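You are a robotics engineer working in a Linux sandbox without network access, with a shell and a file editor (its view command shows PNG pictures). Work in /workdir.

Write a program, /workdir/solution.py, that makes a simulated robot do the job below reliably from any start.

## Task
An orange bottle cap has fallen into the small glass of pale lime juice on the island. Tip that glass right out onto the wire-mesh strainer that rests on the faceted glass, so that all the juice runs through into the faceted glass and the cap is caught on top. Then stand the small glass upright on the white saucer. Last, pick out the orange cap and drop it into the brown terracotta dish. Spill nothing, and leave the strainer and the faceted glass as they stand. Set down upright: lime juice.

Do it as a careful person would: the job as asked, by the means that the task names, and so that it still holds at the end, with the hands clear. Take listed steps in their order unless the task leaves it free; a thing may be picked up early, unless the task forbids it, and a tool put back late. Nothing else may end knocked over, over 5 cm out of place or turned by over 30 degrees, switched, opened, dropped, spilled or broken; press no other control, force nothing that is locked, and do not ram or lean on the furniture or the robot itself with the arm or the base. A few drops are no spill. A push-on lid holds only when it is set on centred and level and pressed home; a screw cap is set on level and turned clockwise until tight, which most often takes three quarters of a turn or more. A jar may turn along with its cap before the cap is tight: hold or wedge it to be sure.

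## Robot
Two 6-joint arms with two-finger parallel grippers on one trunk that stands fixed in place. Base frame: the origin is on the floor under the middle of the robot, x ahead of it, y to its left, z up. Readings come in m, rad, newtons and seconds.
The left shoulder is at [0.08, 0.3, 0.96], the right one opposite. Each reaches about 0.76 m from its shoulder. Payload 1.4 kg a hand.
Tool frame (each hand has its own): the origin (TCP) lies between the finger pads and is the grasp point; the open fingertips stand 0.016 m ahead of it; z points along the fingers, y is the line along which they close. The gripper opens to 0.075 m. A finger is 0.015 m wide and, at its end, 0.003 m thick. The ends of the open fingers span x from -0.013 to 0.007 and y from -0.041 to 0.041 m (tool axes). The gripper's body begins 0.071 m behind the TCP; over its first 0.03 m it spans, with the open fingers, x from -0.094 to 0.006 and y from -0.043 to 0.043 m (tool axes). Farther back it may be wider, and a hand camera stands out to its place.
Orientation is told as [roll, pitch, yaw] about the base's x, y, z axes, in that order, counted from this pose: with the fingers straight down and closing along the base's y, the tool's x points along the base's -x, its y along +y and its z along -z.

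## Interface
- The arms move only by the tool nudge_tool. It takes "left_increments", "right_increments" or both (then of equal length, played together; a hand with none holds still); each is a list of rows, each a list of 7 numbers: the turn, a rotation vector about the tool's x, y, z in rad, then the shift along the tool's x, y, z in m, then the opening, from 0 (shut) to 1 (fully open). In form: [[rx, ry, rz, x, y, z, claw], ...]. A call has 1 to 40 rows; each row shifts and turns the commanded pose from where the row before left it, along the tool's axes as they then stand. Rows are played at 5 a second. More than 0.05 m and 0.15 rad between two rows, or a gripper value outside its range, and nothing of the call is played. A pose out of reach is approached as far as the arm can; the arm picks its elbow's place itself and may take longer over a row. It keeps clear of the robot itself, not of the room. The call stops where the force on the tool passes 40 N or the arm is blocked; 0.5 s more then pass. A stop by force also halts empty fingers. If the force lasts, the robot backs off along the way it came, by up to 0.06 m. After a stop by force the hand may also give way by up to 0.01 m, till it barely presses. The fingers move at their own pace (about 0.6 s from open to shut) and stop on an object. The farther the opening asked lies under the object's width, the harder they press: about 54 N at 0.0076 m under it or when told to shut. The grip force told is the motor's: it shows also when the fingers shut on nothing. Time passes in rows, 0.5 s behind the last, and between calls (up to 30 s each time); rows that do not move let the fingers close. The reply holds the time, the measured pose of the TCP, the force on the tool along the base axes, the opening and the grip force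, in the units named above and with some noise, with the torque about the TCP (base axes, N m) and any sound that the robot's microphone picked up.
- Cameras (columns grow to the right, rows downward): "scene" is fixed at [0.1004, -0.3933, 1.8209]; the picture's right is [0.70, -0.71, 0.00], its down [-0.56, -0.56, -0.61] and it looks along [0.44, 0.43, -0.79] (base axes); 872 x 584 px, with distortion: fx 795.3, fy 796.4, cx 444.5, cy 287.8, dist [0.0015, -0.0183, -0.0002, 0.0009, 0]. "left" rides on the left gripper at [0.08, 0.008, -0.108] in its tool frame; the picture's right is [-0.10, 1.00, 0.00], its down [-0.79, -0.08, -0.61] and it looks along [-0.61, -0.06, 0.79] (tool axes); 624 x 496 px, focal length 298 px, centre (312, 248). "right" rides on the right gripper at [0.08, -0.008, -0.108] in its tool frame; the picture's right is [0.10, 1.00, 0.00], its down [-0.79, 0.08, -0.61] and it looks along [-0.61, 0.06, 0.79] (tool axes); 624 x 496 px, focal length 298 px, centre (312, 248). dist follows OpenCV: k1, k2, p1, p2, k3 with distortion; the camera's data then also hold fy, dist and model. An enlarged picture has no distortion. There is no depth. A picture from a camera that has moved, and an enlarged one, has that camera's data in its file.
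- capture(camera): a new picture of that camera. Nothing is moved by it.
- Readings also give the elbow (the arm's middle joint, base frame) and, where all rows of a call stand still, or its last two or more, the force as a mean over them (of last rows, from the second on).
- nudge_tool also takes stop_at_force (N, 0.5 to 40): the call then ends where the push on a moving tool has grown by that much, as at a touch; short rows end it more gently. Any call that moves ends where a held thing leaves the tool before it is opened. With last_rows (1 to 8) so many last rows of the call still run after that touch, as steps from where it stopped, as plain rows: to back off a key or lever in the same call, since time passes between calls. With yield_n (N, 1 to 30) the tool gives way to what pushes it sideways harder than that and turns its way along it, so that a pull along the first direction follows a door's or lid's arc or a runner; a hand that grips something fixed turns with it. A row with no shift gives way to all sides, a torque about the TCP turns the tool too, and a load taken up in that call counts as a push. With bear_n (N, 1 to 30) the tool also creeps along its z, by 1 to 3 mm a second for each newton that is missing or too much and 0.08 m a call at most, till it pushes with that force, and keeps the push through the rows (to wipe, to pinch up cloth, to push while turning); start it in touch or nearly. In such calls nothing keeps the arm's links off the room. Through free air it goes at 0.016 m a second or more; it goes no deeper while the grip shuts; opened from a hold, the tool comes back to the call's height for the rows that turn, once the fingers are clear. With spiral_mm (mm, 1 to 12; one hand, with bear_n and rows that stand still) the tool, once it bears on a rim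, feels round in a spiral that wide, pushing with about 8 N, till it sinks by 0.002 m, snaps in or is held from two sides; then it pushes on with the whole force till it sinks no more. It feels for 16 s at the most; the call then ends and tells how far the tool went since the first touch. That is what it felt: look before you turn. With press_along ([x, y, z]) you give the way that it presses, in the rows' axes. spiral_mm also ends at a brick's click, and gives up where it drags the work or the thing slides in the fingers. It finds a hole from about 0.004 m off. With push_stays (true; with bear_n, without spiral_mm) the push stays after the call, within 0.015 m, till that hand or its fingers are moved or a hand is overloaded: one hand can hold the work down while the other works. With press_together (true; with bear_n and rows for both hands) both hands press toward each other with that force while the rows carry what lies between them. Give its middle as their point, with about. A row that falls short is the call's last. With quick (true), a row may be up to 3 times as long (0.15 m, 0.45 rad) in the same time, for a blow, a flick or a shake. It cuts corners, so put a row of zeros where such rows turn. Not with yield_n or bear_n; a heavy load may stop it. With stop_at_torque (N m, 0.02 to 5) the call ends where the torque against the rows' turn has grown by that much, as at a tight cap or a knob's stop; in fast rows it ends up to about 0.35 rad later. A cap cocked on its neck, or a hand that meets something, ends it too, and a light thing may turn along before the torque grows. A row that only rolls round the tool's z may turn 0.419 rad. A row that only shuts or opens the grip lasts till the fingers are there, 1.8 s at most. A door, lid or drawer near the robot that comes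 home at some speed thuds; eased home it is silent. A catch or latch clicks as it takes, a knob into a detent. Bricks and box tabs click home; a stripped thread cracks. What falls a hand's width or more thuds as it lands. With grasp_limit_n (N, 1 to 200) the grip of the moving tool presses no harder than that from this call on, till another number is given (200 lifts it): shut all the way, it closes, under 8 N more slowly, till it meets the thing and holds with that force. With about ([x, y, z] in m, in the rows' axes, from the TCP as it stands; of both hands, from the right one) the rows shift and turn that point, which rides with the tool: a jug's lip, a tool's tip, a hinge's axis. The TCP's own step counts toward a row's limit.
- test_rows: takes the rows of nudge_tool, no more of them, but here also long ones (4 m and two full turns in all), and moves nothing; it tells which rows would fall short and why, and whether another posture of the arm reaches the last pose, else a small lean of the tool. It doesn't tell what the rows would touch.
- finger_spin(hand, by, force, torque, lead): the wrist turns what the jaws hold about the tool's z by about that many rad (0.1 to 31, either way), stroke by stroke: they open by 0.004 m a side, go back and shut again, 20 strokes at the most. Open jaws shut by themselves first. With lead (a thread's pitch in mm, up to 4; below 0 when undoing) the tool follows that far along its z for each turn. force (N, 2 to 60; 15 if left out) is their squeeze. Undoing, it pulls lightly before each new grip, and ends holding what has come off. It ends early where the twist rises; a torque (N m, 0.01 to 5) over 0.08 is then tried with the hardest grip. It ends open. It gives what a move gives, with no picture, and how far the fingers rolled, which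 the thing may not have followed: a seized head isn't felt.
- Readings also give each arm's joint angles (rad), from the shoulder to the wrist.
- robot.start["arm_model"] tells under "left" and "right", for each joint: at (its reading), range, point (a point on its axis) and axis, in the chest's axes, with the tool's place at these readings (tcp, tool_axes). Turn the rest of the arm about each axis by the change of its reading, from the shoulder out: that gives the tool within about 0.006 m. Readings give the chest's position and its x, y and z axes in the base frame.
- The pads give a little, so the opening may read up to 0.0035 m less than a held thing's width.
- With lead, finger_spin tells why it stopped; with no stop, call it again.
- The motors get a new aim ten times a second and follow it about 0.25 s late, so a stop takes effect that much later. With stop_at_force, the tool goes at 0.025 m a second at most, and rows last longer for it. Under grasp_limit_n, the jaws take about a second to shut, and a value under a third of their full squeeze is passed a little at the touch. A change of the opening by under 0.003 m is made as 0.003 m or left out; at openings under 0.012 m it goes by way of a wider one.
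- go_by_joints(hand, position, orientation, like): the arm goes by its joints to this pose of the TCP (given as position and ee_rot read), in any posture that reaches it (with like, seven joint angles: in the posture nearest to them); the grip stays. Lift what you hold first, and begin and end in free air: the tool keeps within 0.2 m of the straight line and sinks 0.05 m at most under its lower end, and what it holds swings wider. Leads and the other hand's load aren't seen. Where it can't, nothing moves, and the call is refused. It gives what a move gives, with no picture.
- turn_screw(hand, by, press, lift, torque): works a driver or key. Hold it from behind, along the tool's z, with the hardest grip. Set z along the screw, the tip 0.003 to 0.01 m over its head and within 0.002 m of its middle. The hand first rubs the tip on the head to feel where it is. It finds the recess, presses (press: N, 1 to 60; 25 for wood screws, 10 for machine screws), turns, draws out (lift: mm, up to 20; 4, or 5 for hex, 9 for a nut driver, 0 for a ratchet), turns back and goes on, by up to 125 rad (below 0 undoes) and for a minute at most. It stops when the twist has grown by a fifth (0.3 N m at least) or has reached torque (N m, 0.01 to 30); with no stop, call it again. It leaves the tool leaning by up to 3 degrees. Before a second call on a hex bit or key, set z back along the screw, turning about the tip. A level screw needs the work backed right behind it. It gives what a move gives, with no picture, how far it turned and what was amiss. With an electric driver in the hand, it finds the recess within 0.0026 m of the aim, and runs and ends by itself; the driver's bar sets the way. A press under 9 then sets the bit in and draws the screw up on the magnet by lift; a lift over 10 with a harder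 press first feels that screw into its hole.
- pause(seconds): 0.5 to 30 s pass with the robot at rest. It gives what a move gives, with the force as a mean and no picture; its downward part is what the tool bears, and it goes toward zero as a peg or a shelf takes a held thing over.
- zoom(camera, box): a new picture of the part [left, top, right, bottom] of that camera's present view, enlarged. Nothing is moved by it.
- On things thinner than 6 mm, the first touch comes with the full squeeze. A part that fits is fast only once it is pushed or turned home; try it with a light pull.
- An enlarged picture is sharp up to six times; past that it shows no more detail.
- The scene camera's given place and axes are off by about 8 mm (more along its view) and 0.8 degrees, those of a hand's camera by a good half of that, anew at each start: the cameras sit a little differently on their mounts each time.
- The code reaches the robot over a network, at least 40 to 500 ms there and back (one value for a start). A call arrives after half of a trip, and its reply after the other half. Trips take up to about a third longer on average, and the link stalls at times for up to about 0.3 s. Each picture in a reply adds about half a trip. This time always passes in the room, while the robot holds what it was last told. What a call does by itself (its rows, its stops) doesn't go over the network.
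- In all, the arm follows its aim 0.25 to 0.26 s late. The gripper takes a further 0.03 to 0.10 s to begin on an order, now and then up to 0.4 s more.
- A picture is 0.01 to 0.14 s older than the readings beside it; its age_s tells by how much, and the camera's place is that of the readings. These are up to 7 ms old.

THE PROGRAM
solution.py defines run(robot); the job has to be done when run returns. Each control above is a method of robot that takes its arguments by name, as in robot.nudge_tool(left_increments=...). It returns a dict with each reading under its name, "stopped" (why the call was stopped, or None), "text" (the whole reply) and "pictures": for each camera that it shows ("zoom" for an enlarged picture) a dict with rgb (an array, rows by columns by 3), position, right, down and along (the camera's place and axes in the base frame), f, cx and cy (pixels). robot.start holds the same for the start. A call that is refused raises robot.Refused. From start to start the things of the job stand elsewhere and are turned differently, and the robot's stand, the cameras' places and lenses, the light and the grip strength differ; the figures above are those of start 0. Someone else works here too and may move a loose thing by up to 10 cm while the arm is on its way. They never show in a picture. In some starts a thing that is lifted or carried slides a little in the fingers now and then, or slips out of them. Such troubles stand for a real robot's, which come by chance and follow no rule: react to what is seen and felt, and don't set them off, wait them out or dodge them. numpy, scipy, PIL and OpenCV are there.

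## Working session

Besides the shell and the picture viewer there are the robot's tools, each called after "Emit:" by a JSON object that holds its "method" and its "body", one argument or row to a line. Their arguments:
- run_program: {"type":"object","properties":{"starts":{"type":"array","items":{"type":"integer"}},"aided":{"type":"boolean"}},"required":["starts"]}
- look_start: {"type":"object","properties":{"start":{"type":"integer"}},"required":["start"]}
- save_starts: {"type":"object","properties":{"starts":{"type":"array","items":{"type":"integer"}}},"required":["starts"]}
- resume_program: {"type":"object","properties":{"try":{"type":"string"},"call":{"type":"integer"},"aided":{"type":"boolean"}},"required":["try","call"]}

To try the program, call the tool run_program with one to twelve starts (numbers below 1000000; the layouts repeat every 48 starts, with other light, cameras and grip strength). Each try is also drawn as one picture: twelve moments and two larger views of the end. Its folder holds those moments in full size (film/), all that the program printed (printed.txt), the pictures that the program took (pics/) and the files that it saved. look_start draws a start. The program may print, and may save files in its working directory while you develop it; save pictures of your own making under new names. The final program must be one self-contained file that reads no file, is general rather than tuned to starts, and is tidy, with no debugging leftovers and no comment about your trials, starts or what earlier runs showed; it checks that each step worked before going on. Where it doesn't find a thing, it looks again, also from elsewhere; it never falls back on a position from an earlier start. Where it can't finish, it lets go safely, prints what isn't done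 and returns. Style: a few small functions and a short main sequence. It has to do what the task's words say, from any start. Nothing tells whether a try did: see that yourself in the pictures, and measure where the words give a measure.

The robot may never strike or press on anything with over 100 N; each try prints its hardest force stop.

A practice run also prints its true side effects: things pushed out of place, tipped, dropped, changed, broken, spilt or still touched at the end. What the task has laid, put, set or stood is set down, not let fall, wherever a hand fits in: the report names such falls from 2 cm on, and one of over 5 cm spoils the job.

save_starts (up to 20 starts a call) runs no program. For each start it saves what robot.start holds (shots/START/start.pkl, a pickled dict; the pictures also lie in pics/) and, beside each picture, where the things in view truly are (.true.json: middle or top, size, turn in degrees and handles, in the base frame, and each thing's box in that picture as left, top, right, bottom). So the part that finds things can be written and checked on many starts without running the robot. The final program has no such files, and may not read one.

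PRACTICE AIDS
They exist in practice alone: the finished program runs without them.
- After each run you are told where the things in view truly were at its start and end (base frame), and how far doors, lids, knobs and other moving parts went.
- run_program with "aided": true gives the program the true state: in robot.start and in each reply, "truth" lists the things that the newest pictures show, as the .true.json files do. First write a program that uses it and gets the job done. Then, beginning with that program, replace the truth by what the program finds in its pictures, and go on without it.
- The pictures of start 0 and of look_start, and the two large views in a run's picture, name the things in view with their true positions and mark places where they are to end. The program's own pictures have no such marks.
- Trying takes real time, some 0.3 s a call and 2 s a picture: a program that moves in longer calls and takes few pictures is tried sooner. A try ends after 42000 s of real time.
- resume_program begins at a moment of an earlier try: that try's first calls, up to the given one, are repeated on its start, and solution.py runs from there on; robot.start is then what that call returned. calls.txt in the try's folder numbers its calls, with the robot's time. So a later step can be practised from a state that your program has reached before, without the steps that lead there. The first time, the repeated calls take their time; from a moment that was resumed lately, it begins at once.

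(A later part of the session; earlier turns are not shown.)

```bash
cd /workdir; sed -n 1,480p solution.py
```

```text
"""Strain the lime juice, stand its glass on the saucer and put the bottle cap in the dish."""
from collections import namedtuple

import cv2
import numpy as np
from scipy.optimize import least_squares
from scipy.spatial.transform import Rotation


class Trouble(Exception):
    """A step did not go as planned."""


# ------------------------------------------------------------------ geometry

X, Y, Z = np.eye(3)
DEG = np.pi / 180


def norm(v):
    return np.linalg.norm(v, axis=-1)


def unit(v):
    return v / norm(v)[..., None]


def span(reach, step):
    count = round(reach / step)
    return np.arange(-count, count + 1) * step


def grid(*values):
    return np.stack(np.meshgrid(*values, indexing="ij"), -1).reshape(-1, len(values))


def turn(axis, angle=1.0):
    vector = np.multiply.outer(angle, axis)
    return Rotation.from_rotvec(vector.reshape(-1, 3)).as_matrix().reshape(vector.shape + (3,))


def aim(pitch, yaw=0.0):
    """Tool axes with the fingers pointing `pitch` below level and closing sideways."""
    return turn(Z, yaw) @ turn(Y, np.pi / 2 + pitch)


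def bearing(v):
    return np.arctan2(v[..., 1], v[..., 0])


def placed(points, position, axes):
    return position[..., None, :] + points @ axes.swapaxes(-1, -2)


def circles(*rings, count=180):
    """Points on level circles, each given as (radius, height)."""
    around = turn(Z, np.arange(count) * 2 * np.pi / count)
    return np.concatenate([around @ [radius, 0, height] for radius, height in rings])


def optimise(worth, guess, spread):
    """The highest worth and its parameters, found by a narrowing random search."""
    random, best = np.random.default_rng(0), np.array([guess])
    for scale in np.geomspace(1, 0.015, 18):
        tries = np.vstack([best, random.normal(random.choice(best, 1200), scale * np.array(spread))])
        values = worth(tries)
        best = tries[np.argsort(-values)[:30]]
    return values.max(), best[0]


# ------------------------------------------------------------------ the arms

BASES = {"left": np.array([0.06, 0.3, 0.96]), "right": np.array([0.06, -0.3, 0.96])}
SHOULDER, UPPER, FORE, BEND, LINK, HAND, CRANK = 0.02, 0.264, 0.2522, 0.2402, 0.0738, 0.1667, 0.044
LOWEST = np.array([-1.4, -1.3, 0.5, -1.4, -1.35, -2.0])
HIGHEST = np.array([1.4, 1.9, 2.92, 1.4, 1.35, 2.0])
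FRICTION = np.array([0.0033, 0.011, 0.006, 0.0055, 0.0035, 0.004])
BACKLASH = np.array([0.002, 0, 0, 0, 0.001, 0.002])
SAG = np.array([0, 0.008, 0.004, 0.005, 0, 0])
OPEN = 0.075
# A finger from its tip to its root, in tool axes: z, the x of its sloping edge, its thickness.
FINGER = [(0.015, -0.006, 0.003), (0.007, -0.012, 0.004), (0.0, -0.018, 0.006), (-0.006, -0.024, 0.0075),
          (-0.012, -0.03, 0.009), (-0.018, -0.036, 0.011), (-0.024, -0.042, 0.013), (-0.035, -0.053, 0.018),
          (-0.05, -0.094, 0.025), (-0.068, -0.094, 0.026)]

# What the readings get wrong, and how large each part tends to be.
Errors = namedtuple("Errors", "joints stand hand_shift hand_turn scene_shift scene_turn")
USUAL_ERRORS = Errors(np.array([0.7, 1, 1, 3, 1.5, 2.5]) * DEG, np.array([0.005, 0.005, 0.001]),
                      np.full(3, 0.005), np.full(3, 0.006), np.full(3, 0.015), np.full(3, 0.012))
NO_ERRORS = Errors(*(0 * part for part in USUAL_ERRORS))


def forward(q):
    """TCP, tool axes, elbow, wrist and wrist axes for joint angles, from the arm's base."""
    q = np.moveaxis(q, -1, 0)
    plane = turn(Z, q[0])
    elbow = SHOULDER * plane[..., 0] + UPPER * (plane @ turn(Y, q[1]))[..., 2]
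    wrist = elbow + FORE * (plane @ turn(Y, q[1] + q[2] - BEND))[..., 2]
    link = plane @ turn(Y, q[1] + q[2] + q[3])
    axes = link @ turn(X, q[4]) @ turn(Z, q[5])
    return wrist + LINK * link[..., 2] + axes @ [CRANK, 0, HAND], axes, elbow, wrist, link


def inverse(position, axes):
    knuckle = position - axes @ [CRANK, 0, HAND]
    swing = bearing(knuckle)
    local = turn(Z, -swing) @ axes
    slope = np.arctan2(-local[..., 2, 2], local[..., 0, 2]) + np.pi / 2
    rest = turn(Y, -slope) @ local
    out = norm(knuckle[..., :2]) - SHOULDER - LINK * np.sin(slope)
    up = knuckle[..., 2] - LINK * np.cos(slope)
    fold = np.arccos(np.clip((out**2 + up**2 - UPPER**2 - FORE**2) / (2 * UPPER * FORE), -1, 1))
    lean = np.arctan2(out, up) - np.arctan2(FORE * np.sin(fold), UPPER + FORE * np.cos(fold))
    return np.stack([swing, lean, fold + BEND, slope - lean - fold - BEND,
                     np.arctan2(-rest[..., 1, 2], rest[..., 2, 2]),
                     np.arctan2(-rest[..., 0, 1], rest[..., 0, 0])], -1)


def tool_pose(q, base, errors):
    position, axes = forward(q)[:2]
    stand = turn(errors.stand)
    return base + position @ stand.T, stand @ axes


def hand_balls():
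    """The shut hand and its camera as balls in tool axes: x, y, z, radius, and the side it opens to."""
    fingers = [(x, side * thick, z, 0, side) for z, edge, thick in FINGER
               for x in np.linspace(edge, 0.006, int(-edge / 0.014) + 2) for side in (-1, 1)]
    palm = grid(np.linspace(-0.09, 0.002, 5), span(0.04, 0.02), [-0.076], [0.012], [0])
    wrist = grid([-CRANK], [0], [-0.11, -0.14, -0.17], [0.033], [0])
    stalk = grid(np.linspace(0, 0.065, 5), [0], [-0.12], [0.008], [0])
    return np.vstack([fingers, palm, wrist, stalk, (-0.084, 0, -0.1, 0.012, 0), (0.087, 0, -0.118, 0.02, 0)])


class Arm:
    """One arm, steered by its true joint angles: the readings plus the calibrated errors."""

    def __init__(self, robot, side):
        self.robot, self.side, self.base = robot, side, BASES[side]
        self.errors = NO_ERRORS
        self.rest = np.array([np.sign(self.base[1]), -0.35, 1.6, 1.25, 0, 0])
        self.heading = np.zeros(6)  # the way each joint was last driven, from -1 to 1
        self.slack = np.zeros(6)    # where each motor stands in its backlash, from -1 to 1
        self.lag = np.zeros(6)      # how far the joints have fallen behind their commands
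        self.opening = OPEN
        self.read(robot.start)

    def read(self, reply):
        axes = Rotation.from_euler("xyz", reply[self.side + "_ee_rot"]).as_matrix() * [-1, 1, -1]
        self.motors = inverse(reply[self.side + "_position"] - self.base, axes)
        self.width, self.squeeze = reply[self.side + "_width"], reply[self.side + "_grip_force"]

    @property
    def q(self):
        slopes = np.cumsum(self.motors) - self.motors[0]
        return self.motors + self.errors.joints + SAG * np.sin(slopes) - BACKLASH * self.slack

    def pose(self, q=None):
        return tool_pose(self.q if q is None else q, self.base, self.errors)

    def solve(self, position, axes):
        stand = turn(self.errors.stand)
        return inverse((position - self.base) @ stand, stand.T @ axes)

    def leeway(self, q):
        """How far the joints are from their limits; below zero a pose is out of reach."""
        motors = q - self.errors.joints
        return np.minimum(motors - LOWEST, HIGHEST - motors).min(-1)

    def play(self, waypoints, speed=1.0):
        """Move the joints evenly through the waypoints, driving them past their friction."""
        path = [self.q]
        for q in waypoints:
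            position, axes = forward(np.linspace(path[-1], q, 21))[:2]
            turns = Rotation.from_matrix(axes[:-1].swapaxes(1, 2) @ axes[1:]).magnitude()
            rows = 20 / speed * max(norm(np.diff(position, axis=0)).max() / 0.03, turns.max() / 0.1)
            path += list(np.linspace(path[-1], q, int(rows) + 2)[1:])
        path = np.array(path) + self.motors - self.q
        headings = [self.heading]
        for step in np.diff(path, axis=0):
            headings.append(np.clip(headings[-1] + step / 0.0015, -1, 1))
        self.heading = headings[-1]
        position, axes = forward(path + FRICTION * headings)[:2]
        turns = Rotation.from_matrix(axes[:-1].swapaxes(1, 2) @ axes[1:]).as_rotvec()
        self.send(np.c_[turns, np.einsum("nij,ni->nj", axes[:-1], np.diff(position, axis=0))])
        self.lag = self.lag + path[-1] - self.motors
        for step in np.diff([*path[:-1], self.motors], axis=0):
            self.slack = np.clip(self.slack + step / BACKLASH.max(), -1, 1)

    def send(self, rows, **options):
        rows = np.c_[rows, np.full(len(rows), self.opening / OPEN)].tolist()
        for first in range(0, len(rows), 40):
            reply = self.robot.nudge_tool(**{self.side + "_increments": rows[first:first + 40]}, **options)
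            self.read(reply)
            if reply["stopped"]:
                raise Trouble(reply["stopped"])

    def follow(self, waypoints, speed):
        """Go on from the first waypoint, making up half of the lag at each of the others."""
        for last, q in zip(waypoints, waypoints[1:]):
            self.play([q + (self.q - last) / 2], speed)

    def miss(self, q):
        return norm(self.pose(q)[0] - self.pose()[0])

    def settle(self, q, within=0.0015, tries=5):
        for _ in range(tries):
            if self.miss(q) > within:
                self.play([self.q + (q - self.q) * np.clip(self.miss(q) / 0.01, 0.55, 1)], 0.4)

    def lower(self, start, q):
        """Sink gently to a posture, and ease off again if something holds the hand up."""
        before = self.lag
        self.follow([start, q], 0.17)
        if self.miss(q) < 0.007:
            self.settle(q, tries=2)
        if self.miss(q) > 0.0025 and self.miss(self.q + self.lag - before) > 0.007:
            self.play([self.q - 0.7 * (self.lag - before)], 0.3)

    def raised(self, q, height):
        """A posture lifted from the shoulder alone, which is in reach even at full stretch."""
        return q - np.eye(6)[1] * height / norm(forward(q)[0][:2])

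    def grip(self, opening, force=200):
        self.opening = opening
        self.send(np.zeros((3, 6)), grasp_limit_n=force)


# ------------------------------------------------------------------ pictures

# Each thing: its radius and height, those of its hollow's floor, the layer of a picture in which
# it stands out, and the points whose outline is looked for, counted from the middle of its top.
Thing = namedtuple("Thing", "radius height bore floor layer shape")
THINGS = {
    "strainer": Thing(0.045, 0.089, 0.03, 0.0615, "dark", circles((0.0407, 0))),
    "saucer": Thing(0.075, 0.019, 0.04, 0.006, "white", circles((0.0749, 0))),
    "glass": Thing(0.03, 0.0715, 0.02, 0.006, "dark", circles((0.0275, 0))),
    "dish": Thing(0.047, 0.036, 0.037, 0.006, "brown", circles((0.0455, 0.0025), (0.047, 0), (0.041, -0.035))),
}
LINE_LAYERS = "dark", "light", "warm"
BEARINGS = span(np.pi, 0.5 * DEG)
FINGERTIPS = np.array([[0.006, -0.039, 0.015], [0.006, 0.039, 0.015]])
HANDLE = np.array([(x, side * (0.0046 + 0.025 * x), 0.003)
                   for x in np.linspace(0.056, 0.136, 14) for side in (-1, 1)])


class View:
    """A picture and the calibrated pose of its camera."""

    def __init__(self, arm, camera, box=None):
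        reply = arm.robot.zoom(camera=camera, box=box) if box else arm.robot.capture(camera=camera)
        self.arm, self.camera = arm, camera
        self.data = reply["pictures"]["zoom" if box else camera]
        red, green, blue = np.moveaxis(self.data["rgb"].astype(np.float32), -1, 0)
        self.size = np.array(red.shape[::-1])
        self.layers = {"dark": -green / 25, "light": green / 25, "warm": (red - blue) / 10,
                       "white": (blue - 0.85 * red) / 12, "brown": (red - 1.3 * green) / 20,
                       "beige": (2 * red - 1.5 * blue) / 50,
                       "orange": np.minimum((red - 1.3 * green) / 16, (green - 1.1 * blue) / 22)}
        self.mount = np.array(self.data["position"])
        self.mount_axes = np.column_stack([self.data[key] for key in ("right", "down", "along")])
        if camera != "scene":
            position, axes = forward(arm.motors)[:2]
            self.mount, self.mount_axes = (self.mount - arm.base - position) @ axes, axes.T @ self.mount_axes
        self.joints = arm.q - arm.errors.joints
        self.correct(arm.errors)

    def correct(self, errors):
        if self.camera == "scene":
            self.place = self.mount + errors.scene_shift
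            self.axes = turn(errors.scene_turn) @ self.mount_axes
        else:
            self.tool = position, axes = tool_pose(self.joints + errors.joints, self.arm.base, errors)
            self.place = position + axes @ (self.mount + errors.hand_shift)
            self.axes = axes @ turn(errors.hand_turn) @ self.mount_axes

    def local(self, points):
        return (points - self.place) @ self.axes

    def pixels(self, points):
        local, data = self.local(points).astype(np.float32), self.data
        x, y = np.moveaxis(local[..., :2] / np.maximum(local[..., 2:], 0.01), -1, 0)
        if "dist" in data:
            k1, k2, p1, p2, k3 = map(float, data["dist"])
            r2 = np.minimum(x * x + y * y, 2)
            k = 1 + r2 * (k1 + r2 * (k2 + r2 * k3)) + 2 * (p1 * y + p2 * x)
            x, y = x * k + p2 * r2, y * k + p1 * r2
        column, row = data["cx"] + data["f"] * x, data["cy"] + data.get("fy", data["f"]) * y
        return np.stack([column, row], -1).astype(np.float32)

    def ray(self, pixel):
        return unit(self.axes @ [pixel[0] - self.data["cx"], pixel[1] - self.data["cy"], self.data["f"]])

    def level(self, ray, height):
        """Where a ray from the camera comes down to a height."""
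        return self.place + ray * (height - self.place[2]) / min(ray[2], -0.01)

    def scale(self, point):
        return self.data["f"] / norm(point - self.place)

    def shows(self, point):
        pixel = self.pixels(point)
        return (pixel > 0).all() and (pixel < self.size).all() and unit(self.place - point)[2] > 0.2

    def zoom(self, point, radius):
        """A new, enlarged picture of the surroundings of a point."""
        share = np.clip(2 * radius * self.data["f"] / self.local(point)[2] / self.size[1], 1 / 6, 1)
        corner = np.clip(self.pixels(point) - share * self.size / 2, 0, (1 - share) * self.size)
        return View(self.arm, self.camera, [int(v) for v in (*corner, *(corner + share * self.size))])

    def contrast(self, layer, points, normals, step):
        """From 0 to 1, how clearly a thin line or an edge runs through each set of points."""
        scale = self.scale(points.reshape(-1, 3)[::7].mean(0))
        image = cv2.GaussianBlur(self.layers[layer], (0, 0), max(0.6 * step * scale, 0.0005 * scale, 0.5))
        gap = max(0.002 + step / 2, 1.5 / scale) * normals

        def at(offset):
            parts = np.array_split(self.pixels(points + offset), len(points) // 30000 + 1)
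            return np.vstack([cv2.remap(image, part, None, cv2.INTER_LINEAR, borderValue=np.nan) for part in parts])

        line = layer in LINE_LAYERS
        rise = np.fmax(at(0) - np.maximum(at(-gap), at(gap)) if line else at(-gap / 2) - at(gap / 2), 0)
        return (rise / (1 + rise)).mean(-1)

    def grain(self, point, blur):
        """Which way lines and edges run at each pixel, as the cosine and sine of twice their angle."""
        scale = self.scale(point)
        down, right = np.gradient(cv2.GaussianBlur(self.layers["light"], (0, 0), 0.0004 * scale), 1000 / scale)
        field = np.dstack([down**2 - right**2, -2 * down * right]) / (down**2 + right**2 + 0.005)[..., None]
        return cv2.GaussianBlur(field, (0, 0), blur * scale)

    def match(self, thing, centre, reach, depth=0.0):
        """The score and place of a thing's best outline near a centre: within `reach` at the
        same height or, given a `depth`, across the line of sight and that far along it."""
        ray = unit(centre - self.place)
        side = unit(np.cross(ray, Z))
        frame = np.array([side, np.cross(ray, side), ray])
        normals = circles((1, 0), count=48) @ frame
        outline = thing.shape[(thing.shape @ normals.T).argmax(0)]
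        stretch = norm(centre - self.place) / thing.radius
        for step in (0.002, 0.0007, 0.0002):
            shifts = grid(span(reach, step), span(reach, step), span(depth, step * stretch))
            centres = centre + (shifts @ frame if depth else shifts)
            scores = self.contrast(thing.layer, centres[:, None] + outline, normals, step)
            centre, reach = centres[scores.argmax()], 1.5 * step
            depth = min(depth, reach * stretch)
        return scores.max(), centre

    def wires(self, rim, angles):
        """How clearly the strainer's handle shows at each bearing from the rim that it rests on."""
        turns = turn(Z, angles)
        return np.max([sum(self.contrast(layer, placed(HANDLE + aside * Y, rim, turns), turns[:, None, :, 1], 0.001)
                           for layer in ("dark", "light")) for aside in span(0.004, 0.002)], 0)

    def orange_patch(self, point, reach):
        """The corners of the cap-sized orange patch nearest to a point, or None if none is in reach."""
        def offset(hull):
            place = self.level(self.ray(hull.mean(0)), point[2])
            return norm(place - point) if 0.00025 < cv2.contourArea(hull) / self.scale(place)**2 < 0.002 else np.inf

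        scale = self.scale(point)
        mask = cv2.GaussianBlur(self.layers["orange"], (0, 0), max(0.0002 * scale, 0.5)) > 1
        mask = cv2.morphologyEx(mask.astype(np.uint8), cv2.MORPH_CLOSE, None, iterations=int(0.0015 * scale) + 1)
        contours = cv2.findContours(mask, cv2.RETR_LIST, cv2.CHAIN_APPROX_SIMPLE)[0]
        hulls = [cv2.convexHull(contour)[:, 0] for contour in contours if len(contour) > 8]
        return min((hull for hull in hulls if offset(hull) < reach), key=offset, default=None)


# ------------------------------------------------------------------ the workplace

USUAL_HEIGHT, SLAB = 0.92, 0.035
# Kinds of posture to look from: near and far, with the wrist straight, bent and rolled.
LOOKOUTS = [(0, -0.2, 1.3, 1.1, 0, -1.5), (0, -0.3, 1.6, 1.2, 0, 0), (0, 0.1, 1.4, 0.6, -0.5, 1.5),
            (0, 0.6, 0.7, 1.0, 0, 0), (0, 0.8, 0.7, 0.5, 0.6, -1.7), (0, 0.3, 1.7, -0.2, 0.5, -1.7)]
HAND_BALLS = hand_balls()
GLASS_POINTS = circles((0.028, 0.072), (0.029, 0.05), (0.03, 0.025), (0.024, 0), count=12)

# A hold on the glass: the fingers' pitch, their height over its foot, and how far its middle lies ahead.
Hold = namedtuple("Hold", "pitch height ahead", defaults=[0.004])


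def beyond(out, up):
    """The distance from a solid, given the distances beyond its side and above its top."""
    return np.where((out > 0) & (up > 0), np.hypot(out, up), np.maximum(out, up))


def glass_in_hand(hold):
    """The foot and the axes of the held glass, in tool axes."""
    axes = aim(hold.pitch).swapaxes(-1, -2)
    return (hold.ahead * axes[..., 0].T - hold.height * axes[..., 2].T).T, axes


class Job:
    """What is known about the island and the things on it, as the working arm measures them."""

    def __init__(self, robot):
        self.arm, self.other_arm = Arm(robot, "right"), Arm(robot, "left")
        self.calibrated = self.emptied = False
        self.table = USUAL_HEIGHT
        self.edge = 0.0, X  # the island's top lies where point @ edge[1] > edge[0]
        self.spots = {}     # where each thing stands, with z = 0
        self.handle = 0.0   # the bearing of the strainer's handle
        self.scene = None   # the latest view of the island with the hands empty and out of the way
        self.hold = None    # while the glass is held: the hold on it
        self.width = 0.0    # the opening at which the fingers took the glass
        self.loose = False  # the emptied glass has left the fingers and not been seen standing since
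        self.cap = None     # while the cap is held: its middle and axis, in tool axes
        self.pickup = None  # the postures by which the held thing was taken
        self.misses = 0     # each miss makes the next pinch on the cap a little deeper

    def swap_arms(self):
        self.arm, self.other_arm = self.other_arm, self.arm

    def leave_glass(self):
        self.spots["glass"], self.hold, self.loose = self.arm.pose()[0] * [1, 1, 0], None, self.emptied

    def foot(self, name):
        on_saucer = name == "glass" and norm(self.spots[name] - self.spots.get("saucer", np.inf)) < 0.04
        return self.spots[name] + (self.table + on_saucer * THINGS["saucer"].floor) * Z

    def top(self, name):
        return self.foot(name) + THINGS[name].height * Z

    def floor(self, name):
        """The middle of a thing's hollow floor. The strainer's lies a little toward its handle."""
        return self.foot(name) + turn(Z, self.handle) @ [0.0015 * (name == "strainer"), 0, THINGS[name].floor]

    def distance(self, points, ignore=()):
        """From each point to the island or the nearest thing on it."""
        gaps = [beyond(self.edge[0] - points @ self.edge[1], points[..., 2] - self.table)]
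        for name in self.spots.keys() - set(ignore):
            thing, offset = THINGS[name], points - self.floor(name)
            out, up = norm(offset[..., :2]), offset[..., 2] + thing.floor - thing.height - 0.004
            gaps += [beyond(np.maximum(out - thing.radius, thing.bore - out), up),
                     beyond(out - thing.radius, offset[..., 2])]
        if "strainer" in self.spots:
            along, offset = turn(Z, self.handle)[:, 0], points - self.top("strainer")
            gaps.append(norm(offset - np.clip(offset @ along, 0.05, 0.136)[..., None] * along) - 0.009)
        return np.min(gaps, 0)

    def room(self, q, hold=None, cap=None, ignore=(), width=OPEN):
        """The least distance of the hand, the wrist and what is held from their surroundings."""
        balls = HAND_BALLS
        if hold:
            balls = np.vstack([balls, np.pad(placed(GLASS_POINTS, *glass_in_hand(hold)), [(0, 0), (0, 2)])])
        if cap:
            balls = np.vstack([balls, [*cap.middle, 0.019, 0]])
        points = balls[:, :3] + np.multiply.outer(width / 2, np.outer(balls[:, 4], Y))
        hand = self.distance(placed(points, *self.arm.pose(q)), ignore) - balls[:, 3]
        wrist, link = forward(q)[3:]
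        motors = placed(grid([0, -0.035, -0.07], [0], [0, LINK]), self.arm.base + wrist, link)
        return np.minimum(hand.min(-1), self.distance(motors).min(-1) - 0.04)


def free_places(job, toward):
    """Places for the load along the island's edge, where the hand fits at any pitch, the best first."""
    (offset, inward), here = job.edge, job.arm.pose(job.pickup[-1])[0]
    along = np.cross(Z, inward)
    places = (offset + 0.085) * inward + np.outer(here @ along + span(0.3, 0.02), along) + job.table * Z
    places = places[job.distance(places + 0.08 * Z) > 0.07]
    return places[np.argsort(norm(places - toward) + 0.5 * norm(places - here))]


def detours(arm, q):
    """Postures raised, drawn back, stepped aside and pitched from a given one."""
    position, axes = arm.pose(q)
    plane = turn(Z, q[0])
    changes = grid([0, -0.04, -0.12], [0, -0.06, 0.06], [0, 0.012, 0.02, 0.04, 0.08, 0.14], [0, -0.3, 0.3])
    found = arm.solve(position + changes[:, :3] @ plane.T, turn(plane[:, 1], changes[:, 3]) @ axes)
    return np.vstack([q, found[arm.leeway(found) > 0]])


def travel(job, goal):
    """Move to a posture along a short, clear way. A load goes slowly: up, level across, and down."""
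    arm, start = job.arm, job.arm.q
    load = dict(hold=job.hold, cap=job.cap, width=arm.width)
    margin, speed, levelness = (0.014, 0.35, 4) if job.hold or job.cap else (0.025, 1, 0)
    ends = [(q, job.room(q, **load)) for q in (start, goal)]

    def length(a, b):
```

```bash
cd /workdir; sed -n 480,920p solution.py
```

```text
    def length(a, b):
        return norm((a - b) * [0.5, 0.4, 0.3, 0.2, 0.15, 0.08])

    def tilt(q):
        return np.arccos(np.minimum(arm.pose(q)[1][..., 2, :] @ glass_in_hand(job.hold)[1][:, 2], 1))

    def clear(a, b):
        path = np.linspace(a, b, 20)
        need = np.min([np.minimum(room - 0.002 + 0.1 * length(path, q), margin) for q, room in ends], 0)
        good = job.room(path, **load) > need
        if job.hold:
            good &= tilt(path) < max(tilt(start), tilt(goal), 20 * DEG) + 8 * DEG
        return good.all(0)

    outs, ins = detours(arm, start), detours(arm, goal)
    outs, ins = outs[clear(start, outs)], ins[clear(goal, ins)]
    outs, ins = np.repeat(outs, len(ins), 0), np.tile(ins, (len(outs), 1))
    cost = levelness * abs(forward(outs)[0] - forward(ins)[0])[:, 2]
    for a, b in ((start, outs), (outs, ins), (ins, goal)):
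        cost += length(a, b) + norm(forward(a)[0] - forward(b)[0])
    for batch in np.array_split(np.argsort(cost), len(cost) // 60 + 1):
        for best in batch[clear(outs[batch], ins[batch])]:
            arm.play([outs[best], ins[best]], speed)
            return arm.settle(goal, 0.003, 3)
    raise Trouble("there is no clear way for the arm")


def viewpoint(job, points, like, freedom=0.12):
    """A posture of the given kind from which the hand's camera looks down on the points."""
    arm, points = job.arm, np.array(points)[:, None]
    q = np.random.default_rng(0).normal(like, [0.6, freedom, freedom, 0.25, 0.25, 0.25], (6000, 6))
    q[:, [4, 5]] *= -np.sign(arm.base[1])
    position, axes = arm.pose(q)
    lens = position + axes @ [0.08, 0, -0.108]
    sight = points - lens
    right, down, along = np.einsum("knj,nji->ikn", sight, axes @ turn(Y, -37.6 * DEG) @ turn(Z, 90 * DEG))
    framed = (abs(right) + 0.06 < 0.95 * along) & (0.06 - down < 0.8 * along) & (down + 0.03 < -0.1 * along)
    steep = np.interp(-unit(sight)[..., 2], [0.2, 0.65, 0.9], [0, 0.45, 0.6])
    worth = (framed * steep / np.maximum(norm(sight), 0.3)).sum(0)
    safe = ((np.minimum(position, lens)[:, 2] > job.table + 0.16) & (lens[:, 0] > 0.22) & (arm.leeway(q) > 0.03)
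            & ((norm((position - points)[..., :2]).min(0) < 0.15) | (norm((position - arm.base)[:, :2]) < 0.5)))
    for posture in q[safe][np.argsort(-worth[safe])]:
        if job.room(posture) > 0.04:
            return posture
    if freedom > 0.5:
        raise Trouble("there is no safe place to look from")
    return viewpoint(job, points[:, 0], like, 2 * freedom)


def withdraw(job):
    """Take the arm out of the scene camera's way."""
    goal = job.pickup[-1] if job.hold else job.arm.rest
    if job.arm.miss(goal) > 0.01:
        travel(job, goal)


# ------------------------------------------------------------------ finding things

def lookalike(job, view, name, place):
    """Whether an outline belongs to another thing. The saucer has a ring as wide as the glass's rim."""
    def taken(other):
        if (name, other) == ("glass", "saucer"):
            return norm(view.level(place - view.place, job.floor(other)[2]) - job.floor(other)) < 0.008
        return (name, other) != ("saucer", "glass") and norm(place - job.top(other)) < 0.05

    return any(taken(other) for other in job.spots if other != name)


def search(job, view, name):
    """Look for a thing in a view and note its spot. Gives a sighting: close-up, name, place in it."""
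    thing = THINGS[name]
    middles, reach = ([job.top(name)], 0.2) if name in job.spots else (list(BASES.values()), 0.8)
    tiles = [tile for tile in grid(span(0.25, 0.1) + 0.58, span(0.6, 0.1) - 0.05, [job.table + thing.height])
             if norm(tile - middles).min() < reach and view.local(tile)[2] > 0.1]
    found = sorted((view.match(thing, view.match(thing, tile, 0.052)[1], 0.004, 0.04) for tile in tiles),
                   key=lambda match: -match[0])
    for score, place in found[:3]:
        if score > 0.2 and view.shows(place) and not lookalike(job, view, name, place):
            close = view.zoom(place, 0.15 if name == "strainer" else 0.1)
            score, place = close.match(thing, place, 0.006, 0.04)
            if score > 0.36 and (name != "strainer" or close.wires(place, BEARINGS).max() > 0.17):
                job.spots[name] = close.level(place - close.place, job.table + thing.height) * [1, 1, 0]
                job.spots[name] = close.level(place - close.place, job.top(name)[2]) * [1, 1, 0]
                return close, name, close.local(place)
    return None


def look_around(job, likely):
    """One view after another: the scene camera's, then the free hand's from several sides."""
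    withdraw(job)
    if job.hold:
        yield View(job.arm, "scene")
        travel(job, job.arm.raised(job.pickup[-1], 0.06) + np.eye(6)[0] * 0.3 * job.arm.rest[0])
        yield View(job.arm, "scene")
    else:
        job.scene = View(job.arm, "scene")
        yield job.scene
        for count, point in enumerate([*likely, *likely, *grid([0.48, 0.66], [-0.35, -0.1, 0.15], [job.table])]):
            travel(job, viewpoint(job, [point], LOOKOUTS[count % 3]))
            yield View(job.arm, job.arm.side)


def close_ups(job, point, radius):
    """Look at a point with the scene camera, and with the hand's from either side."""
    views = [View(job.arm, "scene").zoom(point, radius)]
    for side in (1, -1):
        travel(job, viewpoint(job, [point], (0, 0.4, 1.1, 0.7, 0.4 * side, -1.6 * side), 0.4))
        views.append(View(job.arm, job.arm.side).zoom(point, radius))
    return views


def locate(job, name):
    for view in look_around(job, [job.top(name)] if name in job.spots else []):
        if sighting := search(job, view, name):
            return sighting
    raise Trouble(f"the {name} is nowhere to be seen")


def still_there(job, name):
    for camera in ("scene", job.arm.side):
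        view = View(job.arm, camera)
        if view.shows(job.top(name)):
            if view.zoom(job.top(name), 0.1).match(THINGS[name], job.top(name), 0.002, 0.004)[0] > 0.25:
                return True
    return False


def survey(job):
    """Find again whatever no longer shows where it stood."""
    withdraw(job)
    view = View(job.arm, "scene")
    for name in list(job.spots):
        if view.match(THINGS[name], job.top(name), 0.002, 0.004)[0] < 0.3:
            locate(job, name)


def approach(job, name, plan):
    """Go to the start of the postures planned at a thing, and plan anew if it has been moved."""
    for _ in range(3):
        way, before = plan(), job.spots[name]
        if way is None:
            raise Trouble(f"the {name} is out of reach")
        travel(job, way[0])
        if still_there(job, name):
            return way
        locate(job, name)
        if norm(job.spots[name] - before) < 0.004:
            travel(job, way[0])
            return way
    raise Trouble(f"the {name} does not stay put")


def fingertip_rays(views):
    """Towards the open fingertips, in camera axes: they alone are dark in every picture."""
    view = views[0]
    brightest = np.max([each.data["rgb"][..., 1] for each in views], 0)
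    rays = []
    for column, row in view.pixels(placed(FINGERTIPS, *view.tool)).astype(int) - [50, 40]:
        window = brightest[row:row + 80, column:column + 100]
        patches = cv2.connectedComponents(cv2.threshold(window, 0, 1, cv2.THRESH_BINARY_INV | cv2.THRESH_OTSU)[1])[1]
        rows, columns = np.nonzero(patches == np.bincount(patches[patches > 0]).argmax())
        rays.append(view.ray((column + columns[rows <= rows.min() + 1].mean(), row + rows.min())) @ view.axes)
    return np.array(rays)


def adjust(job, sightings, hand_view, tips=None):
    """Fit the errors, the island's height and the things' places to (view, name, seen) sightings."""
    names, views = list(job.spots), {hand_view, *(view for view, _, _ in sightings)}
    usual = np.concatenate(USUAL_ERRORS)

    def misfit(x):
        *errors, rest = np.split(x, np.cumsum([len(part) for part in USUAL_ERRORS]))
        job.arm.errors, job.table = Errors(*errors), rest[0]
        job.spots = {name: np.r_[xy, 0] for name, xy in zip(names, rest[1:].reshape(-1, 2))}
        for view in views:
            view.correct(job.arm.errors)
        parts = []
        for view, name, seen in sightings:
            expected = view.local(job.top(name))
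            parts += [(unit(expected) * norm(seen) - seen) / 0.0005, [(norm(expected) / norm(seen) - 1) / 0.01]]
        if tips is not None:
            parts += list((unit(hand_view.local(placed(FINGERTIPS, *hand_view.tool))) - tips) / 0.002)
        gaps = np.concatenate(parts)
        softened = np.sign(gaps) * np.sqrt(4 * np.log1p(gaps**2 / 4))
        return np.r_[softened, x[:len(usual)] / usual, (job.table - USUAL_HEIGHT) / 0.015]

    guess = np.concatenate([*job.arm.errors, [job.table], *(job.spots[name][:2] for name in names)])
    return misfit(least_squares(misfit, guess, x_scale=0.01, ftol=1e-4).x)


def find_edge(job, views):
    """The island's near edge. From in front of the island, its outline is the slab's lower side."""
    offset, angle = grid(np.arange(0.1, 0.65, 0.003), span(50 * DEG, 0.7 * DEG)).T
    axes = turn(Z, angle)
    nearest = np.min([axes[..., 0] @ spot for spot in job.spots.values()], 0) - offset
    offset, axes = (part[(nearest > 0.02) & (nearest < 0.22)] for part in (offset, axes))
    line = placed(grid([0], span(0.45, 0.02), [job.table]), offset[:, None] * axes[..., 0], axes)
    scores = sum(view.contrast("beige", line - SLAB * Z * (axes[..., 0] @ view.place < offset)[:, None, None],
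                               -axes[:, None, :, 0], 0.005) for view in views)
    job.edge = offset[scores.argmax()], axes[scores.argmax(), :, 0]


def sight(job, view, name, reach):
    """A list with the sighting of a thing near its expected place, or an empty one."""
    view.correct(job.arm.errors)
    if view.shows(job.top(name)):
        score, place = view.match(THINGS[name], job.top(name), reach, reach + 0.005)
        if score > 0.38:
            return [(view, name, view.local(place))]
    return []


def calibrate(job):
    """Find the things, and measure the arm's and the cameras' errors against them."""
    job.spots, job.calibrated, job.table, job.arm.errors = {}, False, USUAL_HEIGHT, NO_ERRORS
    fixed = [locate(job, name) for name in THINGS]
    scene, views, sightings = View(job.arm, "scene"), [], []
    for like in LOOKOUTS:
        travel(job, viewpoint(job, [job.top(name) for name in ("strainer", *THINGS)], like))
        views.append(View(job.arm, job.arm.side))
        for names, reach in (("strainer", "saucer", "dish"), 0.05 if len(sightings) < 6 else 0.02), (["glass"], 0.02):
            sightings += [each for name in names for each in sight(job, views[-1], name, reach)]
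            adjust(job, fixed + sightings, views[0])
    tips = fingertip_rays(views)
    adjust(job, fixed + sightings, views[0], tips)
    sightings = [each for view in views for name in THINGS for each in sight(job, view, name, 0.006)]
    misfit = adjust(job, fixed + sightings, views[0], tips)
    if len(sightings) < 8 or np.percentile(abs(misfit), 80) > 2.2:
        raise Trouble("the cameras do not agree on where things stand")
    scene.correct(job.arm.errors)
    find_edge(job, [scene, *views])
    job.handle = BEARINGS[np.argmax(sum(view.wires(job.top("strainer"), BEARINGS) for view in (fixed[0][0], *views)))]
    job.calibrated = True


def choose_arm(job, worth, bonus):
    """Change over to the other arm if its worth for what comes next is higher by over the bonus."""
    job.swap_arms()
    other = worth()
    job.swap_arms()
    if other > worth() + bonus:
        withdraw(job)
        job.swap_arms()
        calibrate(job)


# ------------------------------------------------------------------ the glass

HOLDS = [Hold(pitch * DEG, height) for pitch, height in
         [(10, 0.033), (15, 0.033), (5, 0.033), (20, 0.033), (40, 0.033), (35, 0.036), (45, 0.036),
          (31, 0.045), (28, 0.052), (25, 0.058), (23, 0.062), (20, 0.063), (42, 0.059)]]
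# With the hand tipped up, the last hold sets the glass down foot first, and so reaches the farthest.
FOOT_FIRST = Hold(20 * DEG, 0.063, 0.027)
# Ways to pour, best first: the last tilt in degrees, the lip's height over the ring, and how far
# it stays short of the ring's middle.
POURS = [(130, 0.01, 0), (120, 0.01, 0), (120, 0.01, 0.005), (120, 0.016, 0.005), (114, 0.016, 0.005),
         (120, 0.023, 0.006), (114, 0.023, 0.008), (114, 0.032, 0.008)]
RING_HEIGHT = 0.0315  # over the floor of the strainer
GLASS_WIDTH, GLASS_TAPER, GLASS_FORCE = 0.058, 0.05, 25
GLASS_RIM = circles((0.027, 0.0725), count=48)


def way_in(job, foot, hold):
    """Postures from a stand-off to a hold on a glass at `foot`, and last the lifted one."""
    arm = job.arm
    steep, high = max(hold.pitch, min(hold.pitch + 25 * DEG, 35 * DEG) * (hold.height < 0.04)), max(hold.height, 0.048)
    back, up, pitch = np.transpose([(0.065, high + 0.04, steep), (0.03, high + 0.015, steep), (0, high, steep),
                                    (0, (high + hold.height) / 2, (steep + hold.pitch) / 2),
                                    (0, hold.height, hold.pitch), (0.004, hold.height + 0.02, hold.pitch)])
    aside = span(50 * DEG, 5 * DEG)
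    yaw = bearing(foot - arm.base) + aside
    q = arm.solve(placed(np.c_[-back - hold.ahead, 0 * up, up], foot, turn(Z, yaw)), aim(pitch, yaw[:, None]))
    room = job.room(q, ignore=["glass"]).min(1)
    good = (arm.leeway(q).min(1) > 0) & (room > 0.008)
    return q[np.argmax(good + np.minimum(room, 0.02) - 0.01 * abs(aside))] if good.any() else None


def holds_in_reach(job):
    return [hold for hold in HOLDS if way_in(job, job.foot("glass"), hold) is not None]


def take_glass(job, hold, way):
    """The fingers aim only just under the glass's width, so they cannot flick it over if it slips."""
    arm = job.arm
    arm.follow(way[:-1], 0.5)
    arm.settle(way[-2])
    arm.grip(0, GLASS_FORCE)
    if not 0.05 < arm.width < 0.065:
        job.leave_glass()
        raise Trouble("the fingers missed the glass")
    arm.grip(arm.width - 0.003, GLASS_FORCE)
    job.hold, job.pickup, job.width = hold, way, arm.width
    del job.spots["glass"]
    arm.play([way[-1]], 0.2)
    arm.settle(way[-1], 0.003, 2)


def lift_glass(job):
    """Raise the glass a little further. It tapers toward its rim, so the opening tells if it has slid."""
    arm = job.arm
    arm.settle(arm.raised(arm.q, 0.018), 0.003, 3)
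    slid = (job.width - arm.width) / GLASS_TAPER
    if slid > 0.011:
        arm.settle(arm.raised(arm.q, job.table + min(job.hold.height + slid, 0.064) - arm.pose()[0][2]), 0.004, 2)
        job.leave_glass()
        raise Trouble("the glass slid down in the fingers")


def gauge_hold(job):
    """The present hold on the glass, from where its rim shows in the hand's camera."""
    def rim(x):
        foot, axes = glass_in_hand(Hold(*x.T[:3]))
        return placed(placed(GLASS_RIM, foot + x[..., 3:] * Y, axes), *job.arm.pose())

    expected = np.array([*job.hold, 0])
    view = View(job.arm, job.arm.side).zoom(rim(expected).mean(0), 0.045)
    best, reach = expected + [[0, 0.011, 0.002, 0]], [0.33, 0.017, 0.012, 0]
    for step in (0.001, 0.0004):
        steps = step * np.array([35, 1, 1, 1])
        tries = np.concatenate(best[:, None] + grid(*map(span, reach, steps)))
        points = rim(tries)
        normals = unit(np.cross(np.gradient(points, axis=1), points - view.place))
        scores = sum(view.contrast(layer, points, normals, step) for layer in LINE_LAYERS)
        best, reach = tries[np.argsort(norm((tries - expected) * [0.1, 2, 2, 0]) - scores)[:20]], steps
    return Hold(*best[0, :3])


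def set_down(job, way):
    """Lower the held glass along the way in, let go, and draw the hand back."""
    arm = job.arm
    arm.lower(way[-1], arm.raised(way[-2], -0.002))
    job.leave_glass()
    arm.grip(OPEN)
    arm.play(way[-3::-1], 0.5)


def stand_glass(job, way):
    set_down(job, way)
    locate(job, "glass")
    job.loose = False


def way_to_edge(job, toward):
    """The way in to a free place for the held glass, where it can also be taken in the lowest hold."""
    for foot in free_places(job, toward):
        ways = [way_in(job, foot, hold) for hold in (job.hold, HOLDS[0])]
        if all(way is not None for way in ways):
            return ways[0]
    return job.pickup


def put_aside(job):
    way = way_to_edge(job, job.arm.pose(job.pickup[-1])[0])
    travel(job, way[-1])
    stand_glass(job, way)


def fetch_glass(job, suits):
    """Get the glass into a hold that suits what comes next, setting it aside to change holds."""
    for _ in range(4):
        if job.hold and suits(job.hold):
            return
        if job.hold:
            put_aside(job)
        holds = holds_in_reach(job)
        if not holds or not any(map(suits, HOLDS)):
            break
        hold = next(filter(suits, holds), holds[0])
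        take_glass(job, hold, approach(job, "glass", lambda: way_in(job, job.foot("glass"), hold)))
    raise Trouble("the glass cannot be taken in a suitable hold")


def plan_pour(job, hold, pours):
    """Postures that tip the glass about its lip, held low over the strainer, and last a raised one."""
    arm, ring = job.arm, job.floor("strainer") + RING_HEIGHT * Z
    toward, lip_side = grid(span(np.pi, 6 * DEG), span(120 * DEG, 6 * DEG)).T[..., None]
    lip_to_tcp = [-hold.ahead, 0, hold.height] - turn(Z, lip_side) @ GLASS_RIM[0]
    for most, lift, nearer in pours:
        tilts = np.r_[20, 40, 55, 68, 80, 92, np.linspace(100, most, 4), most]
        heights = lift + np.interp(tilts, [20, 40, 55, 75, 90, 110], [0.08, 0.05, 0.03, 0.012, 0.003, 0])
        heights[-1] += 0.025
        backs = np.interp(tilts, [55, 100], [0.01, 0.017 + 0.15 * lift])
        lips = placed(np.c_[-backs, 0 * backs, heights], ring - nearer * unit(ring - arm.base), turn(Z, toward[:, 0]))
        glass = turn(Z, toward) @ turn(Y, tilts * DEG) @ turn(Z, -lip_side)
        q = arm.solve(lips + (glass @ lip_to_tcp[..., None])[..., 0], glass @ aim(hold.pitch))
        q = q[arm.leeway(q).min(1) > 0]
        if len(q):
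            hand, load = (job.room(q, held, ignore=["glass"], width=GLASS_WIDTH).min(1) for held in (None, hold))
            good = (hand > 0.009) & (load > 0.005)
            if good.any():
                ease = 0.03 * np.minimum(arm.leeway(q).min(1), 0.3) - 0.003 * norm(q[:, 0] - arm.q)
                return q[np.argmax(good + np.minimum(hand, 0.03) + ease)]
    return None


def pour_rank(job):
    """The place in POURS of the best pour that the arm can do."""
    if job.hold or holds_in_reach(job):
        for rank, pour in enumerate(POURS):
            if any(plan_pour(job, hold, [pour]) is not None for hold in HOLDS[:3]):
                return rank
    return len(POURS) + 2


def poise(job, pours):
    """Tilt the glass over the strainer, short of pouring, and plan anew if it has slid on the way."""
    def mouth(hold):
        return placed(THINGS["glass"].height * Z, *glass_in_hand(hold))

    for _ in range(4):
        pour = approach(job, "strainer", lambda: plan_pour(job, job.hold, pours))
        job.arm.follow(pour[:2], 0.35)
        hold = gauge_hold(job)
        if norm(mouth(hold) - mouth(job.hold)) < 0.005:
            return pour
        job.hold = hold
        job.arm.play(pour[:1], 0.35)
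    raise Trouble("the glass keeps sliding in the fingers")


def tip_out(job):
    if not job.hold:
        choose_arm(job, lambda: -pour_rank(job), 2)
    arm, rank = job.arm, max(pour_rank(job), 1)
    fetch_glass(job, lambda hold: plan_pour(job, hold, POURS[:rank + 1]) is not None)
    travel(job, way_to_edge(job, job.foot("strainer"))[-1])
    lift_glass(job)
    pour = poise(job, POURS[:rank + 3])
    arm.follow(pour[1:6], 0.2)
    arm.follow(pour[5:-1], 0.15)
    arm.robot.pause(seconds=3)
    job.emptied = True
    arm.play(pour[-1:], 0.2)
    arm.play(pour[1::-1], 0.6)


def strain_juice(job):
    if not job.emptied:
        tip_out(job)
    withdraw(job)
    arm = job.arm
```

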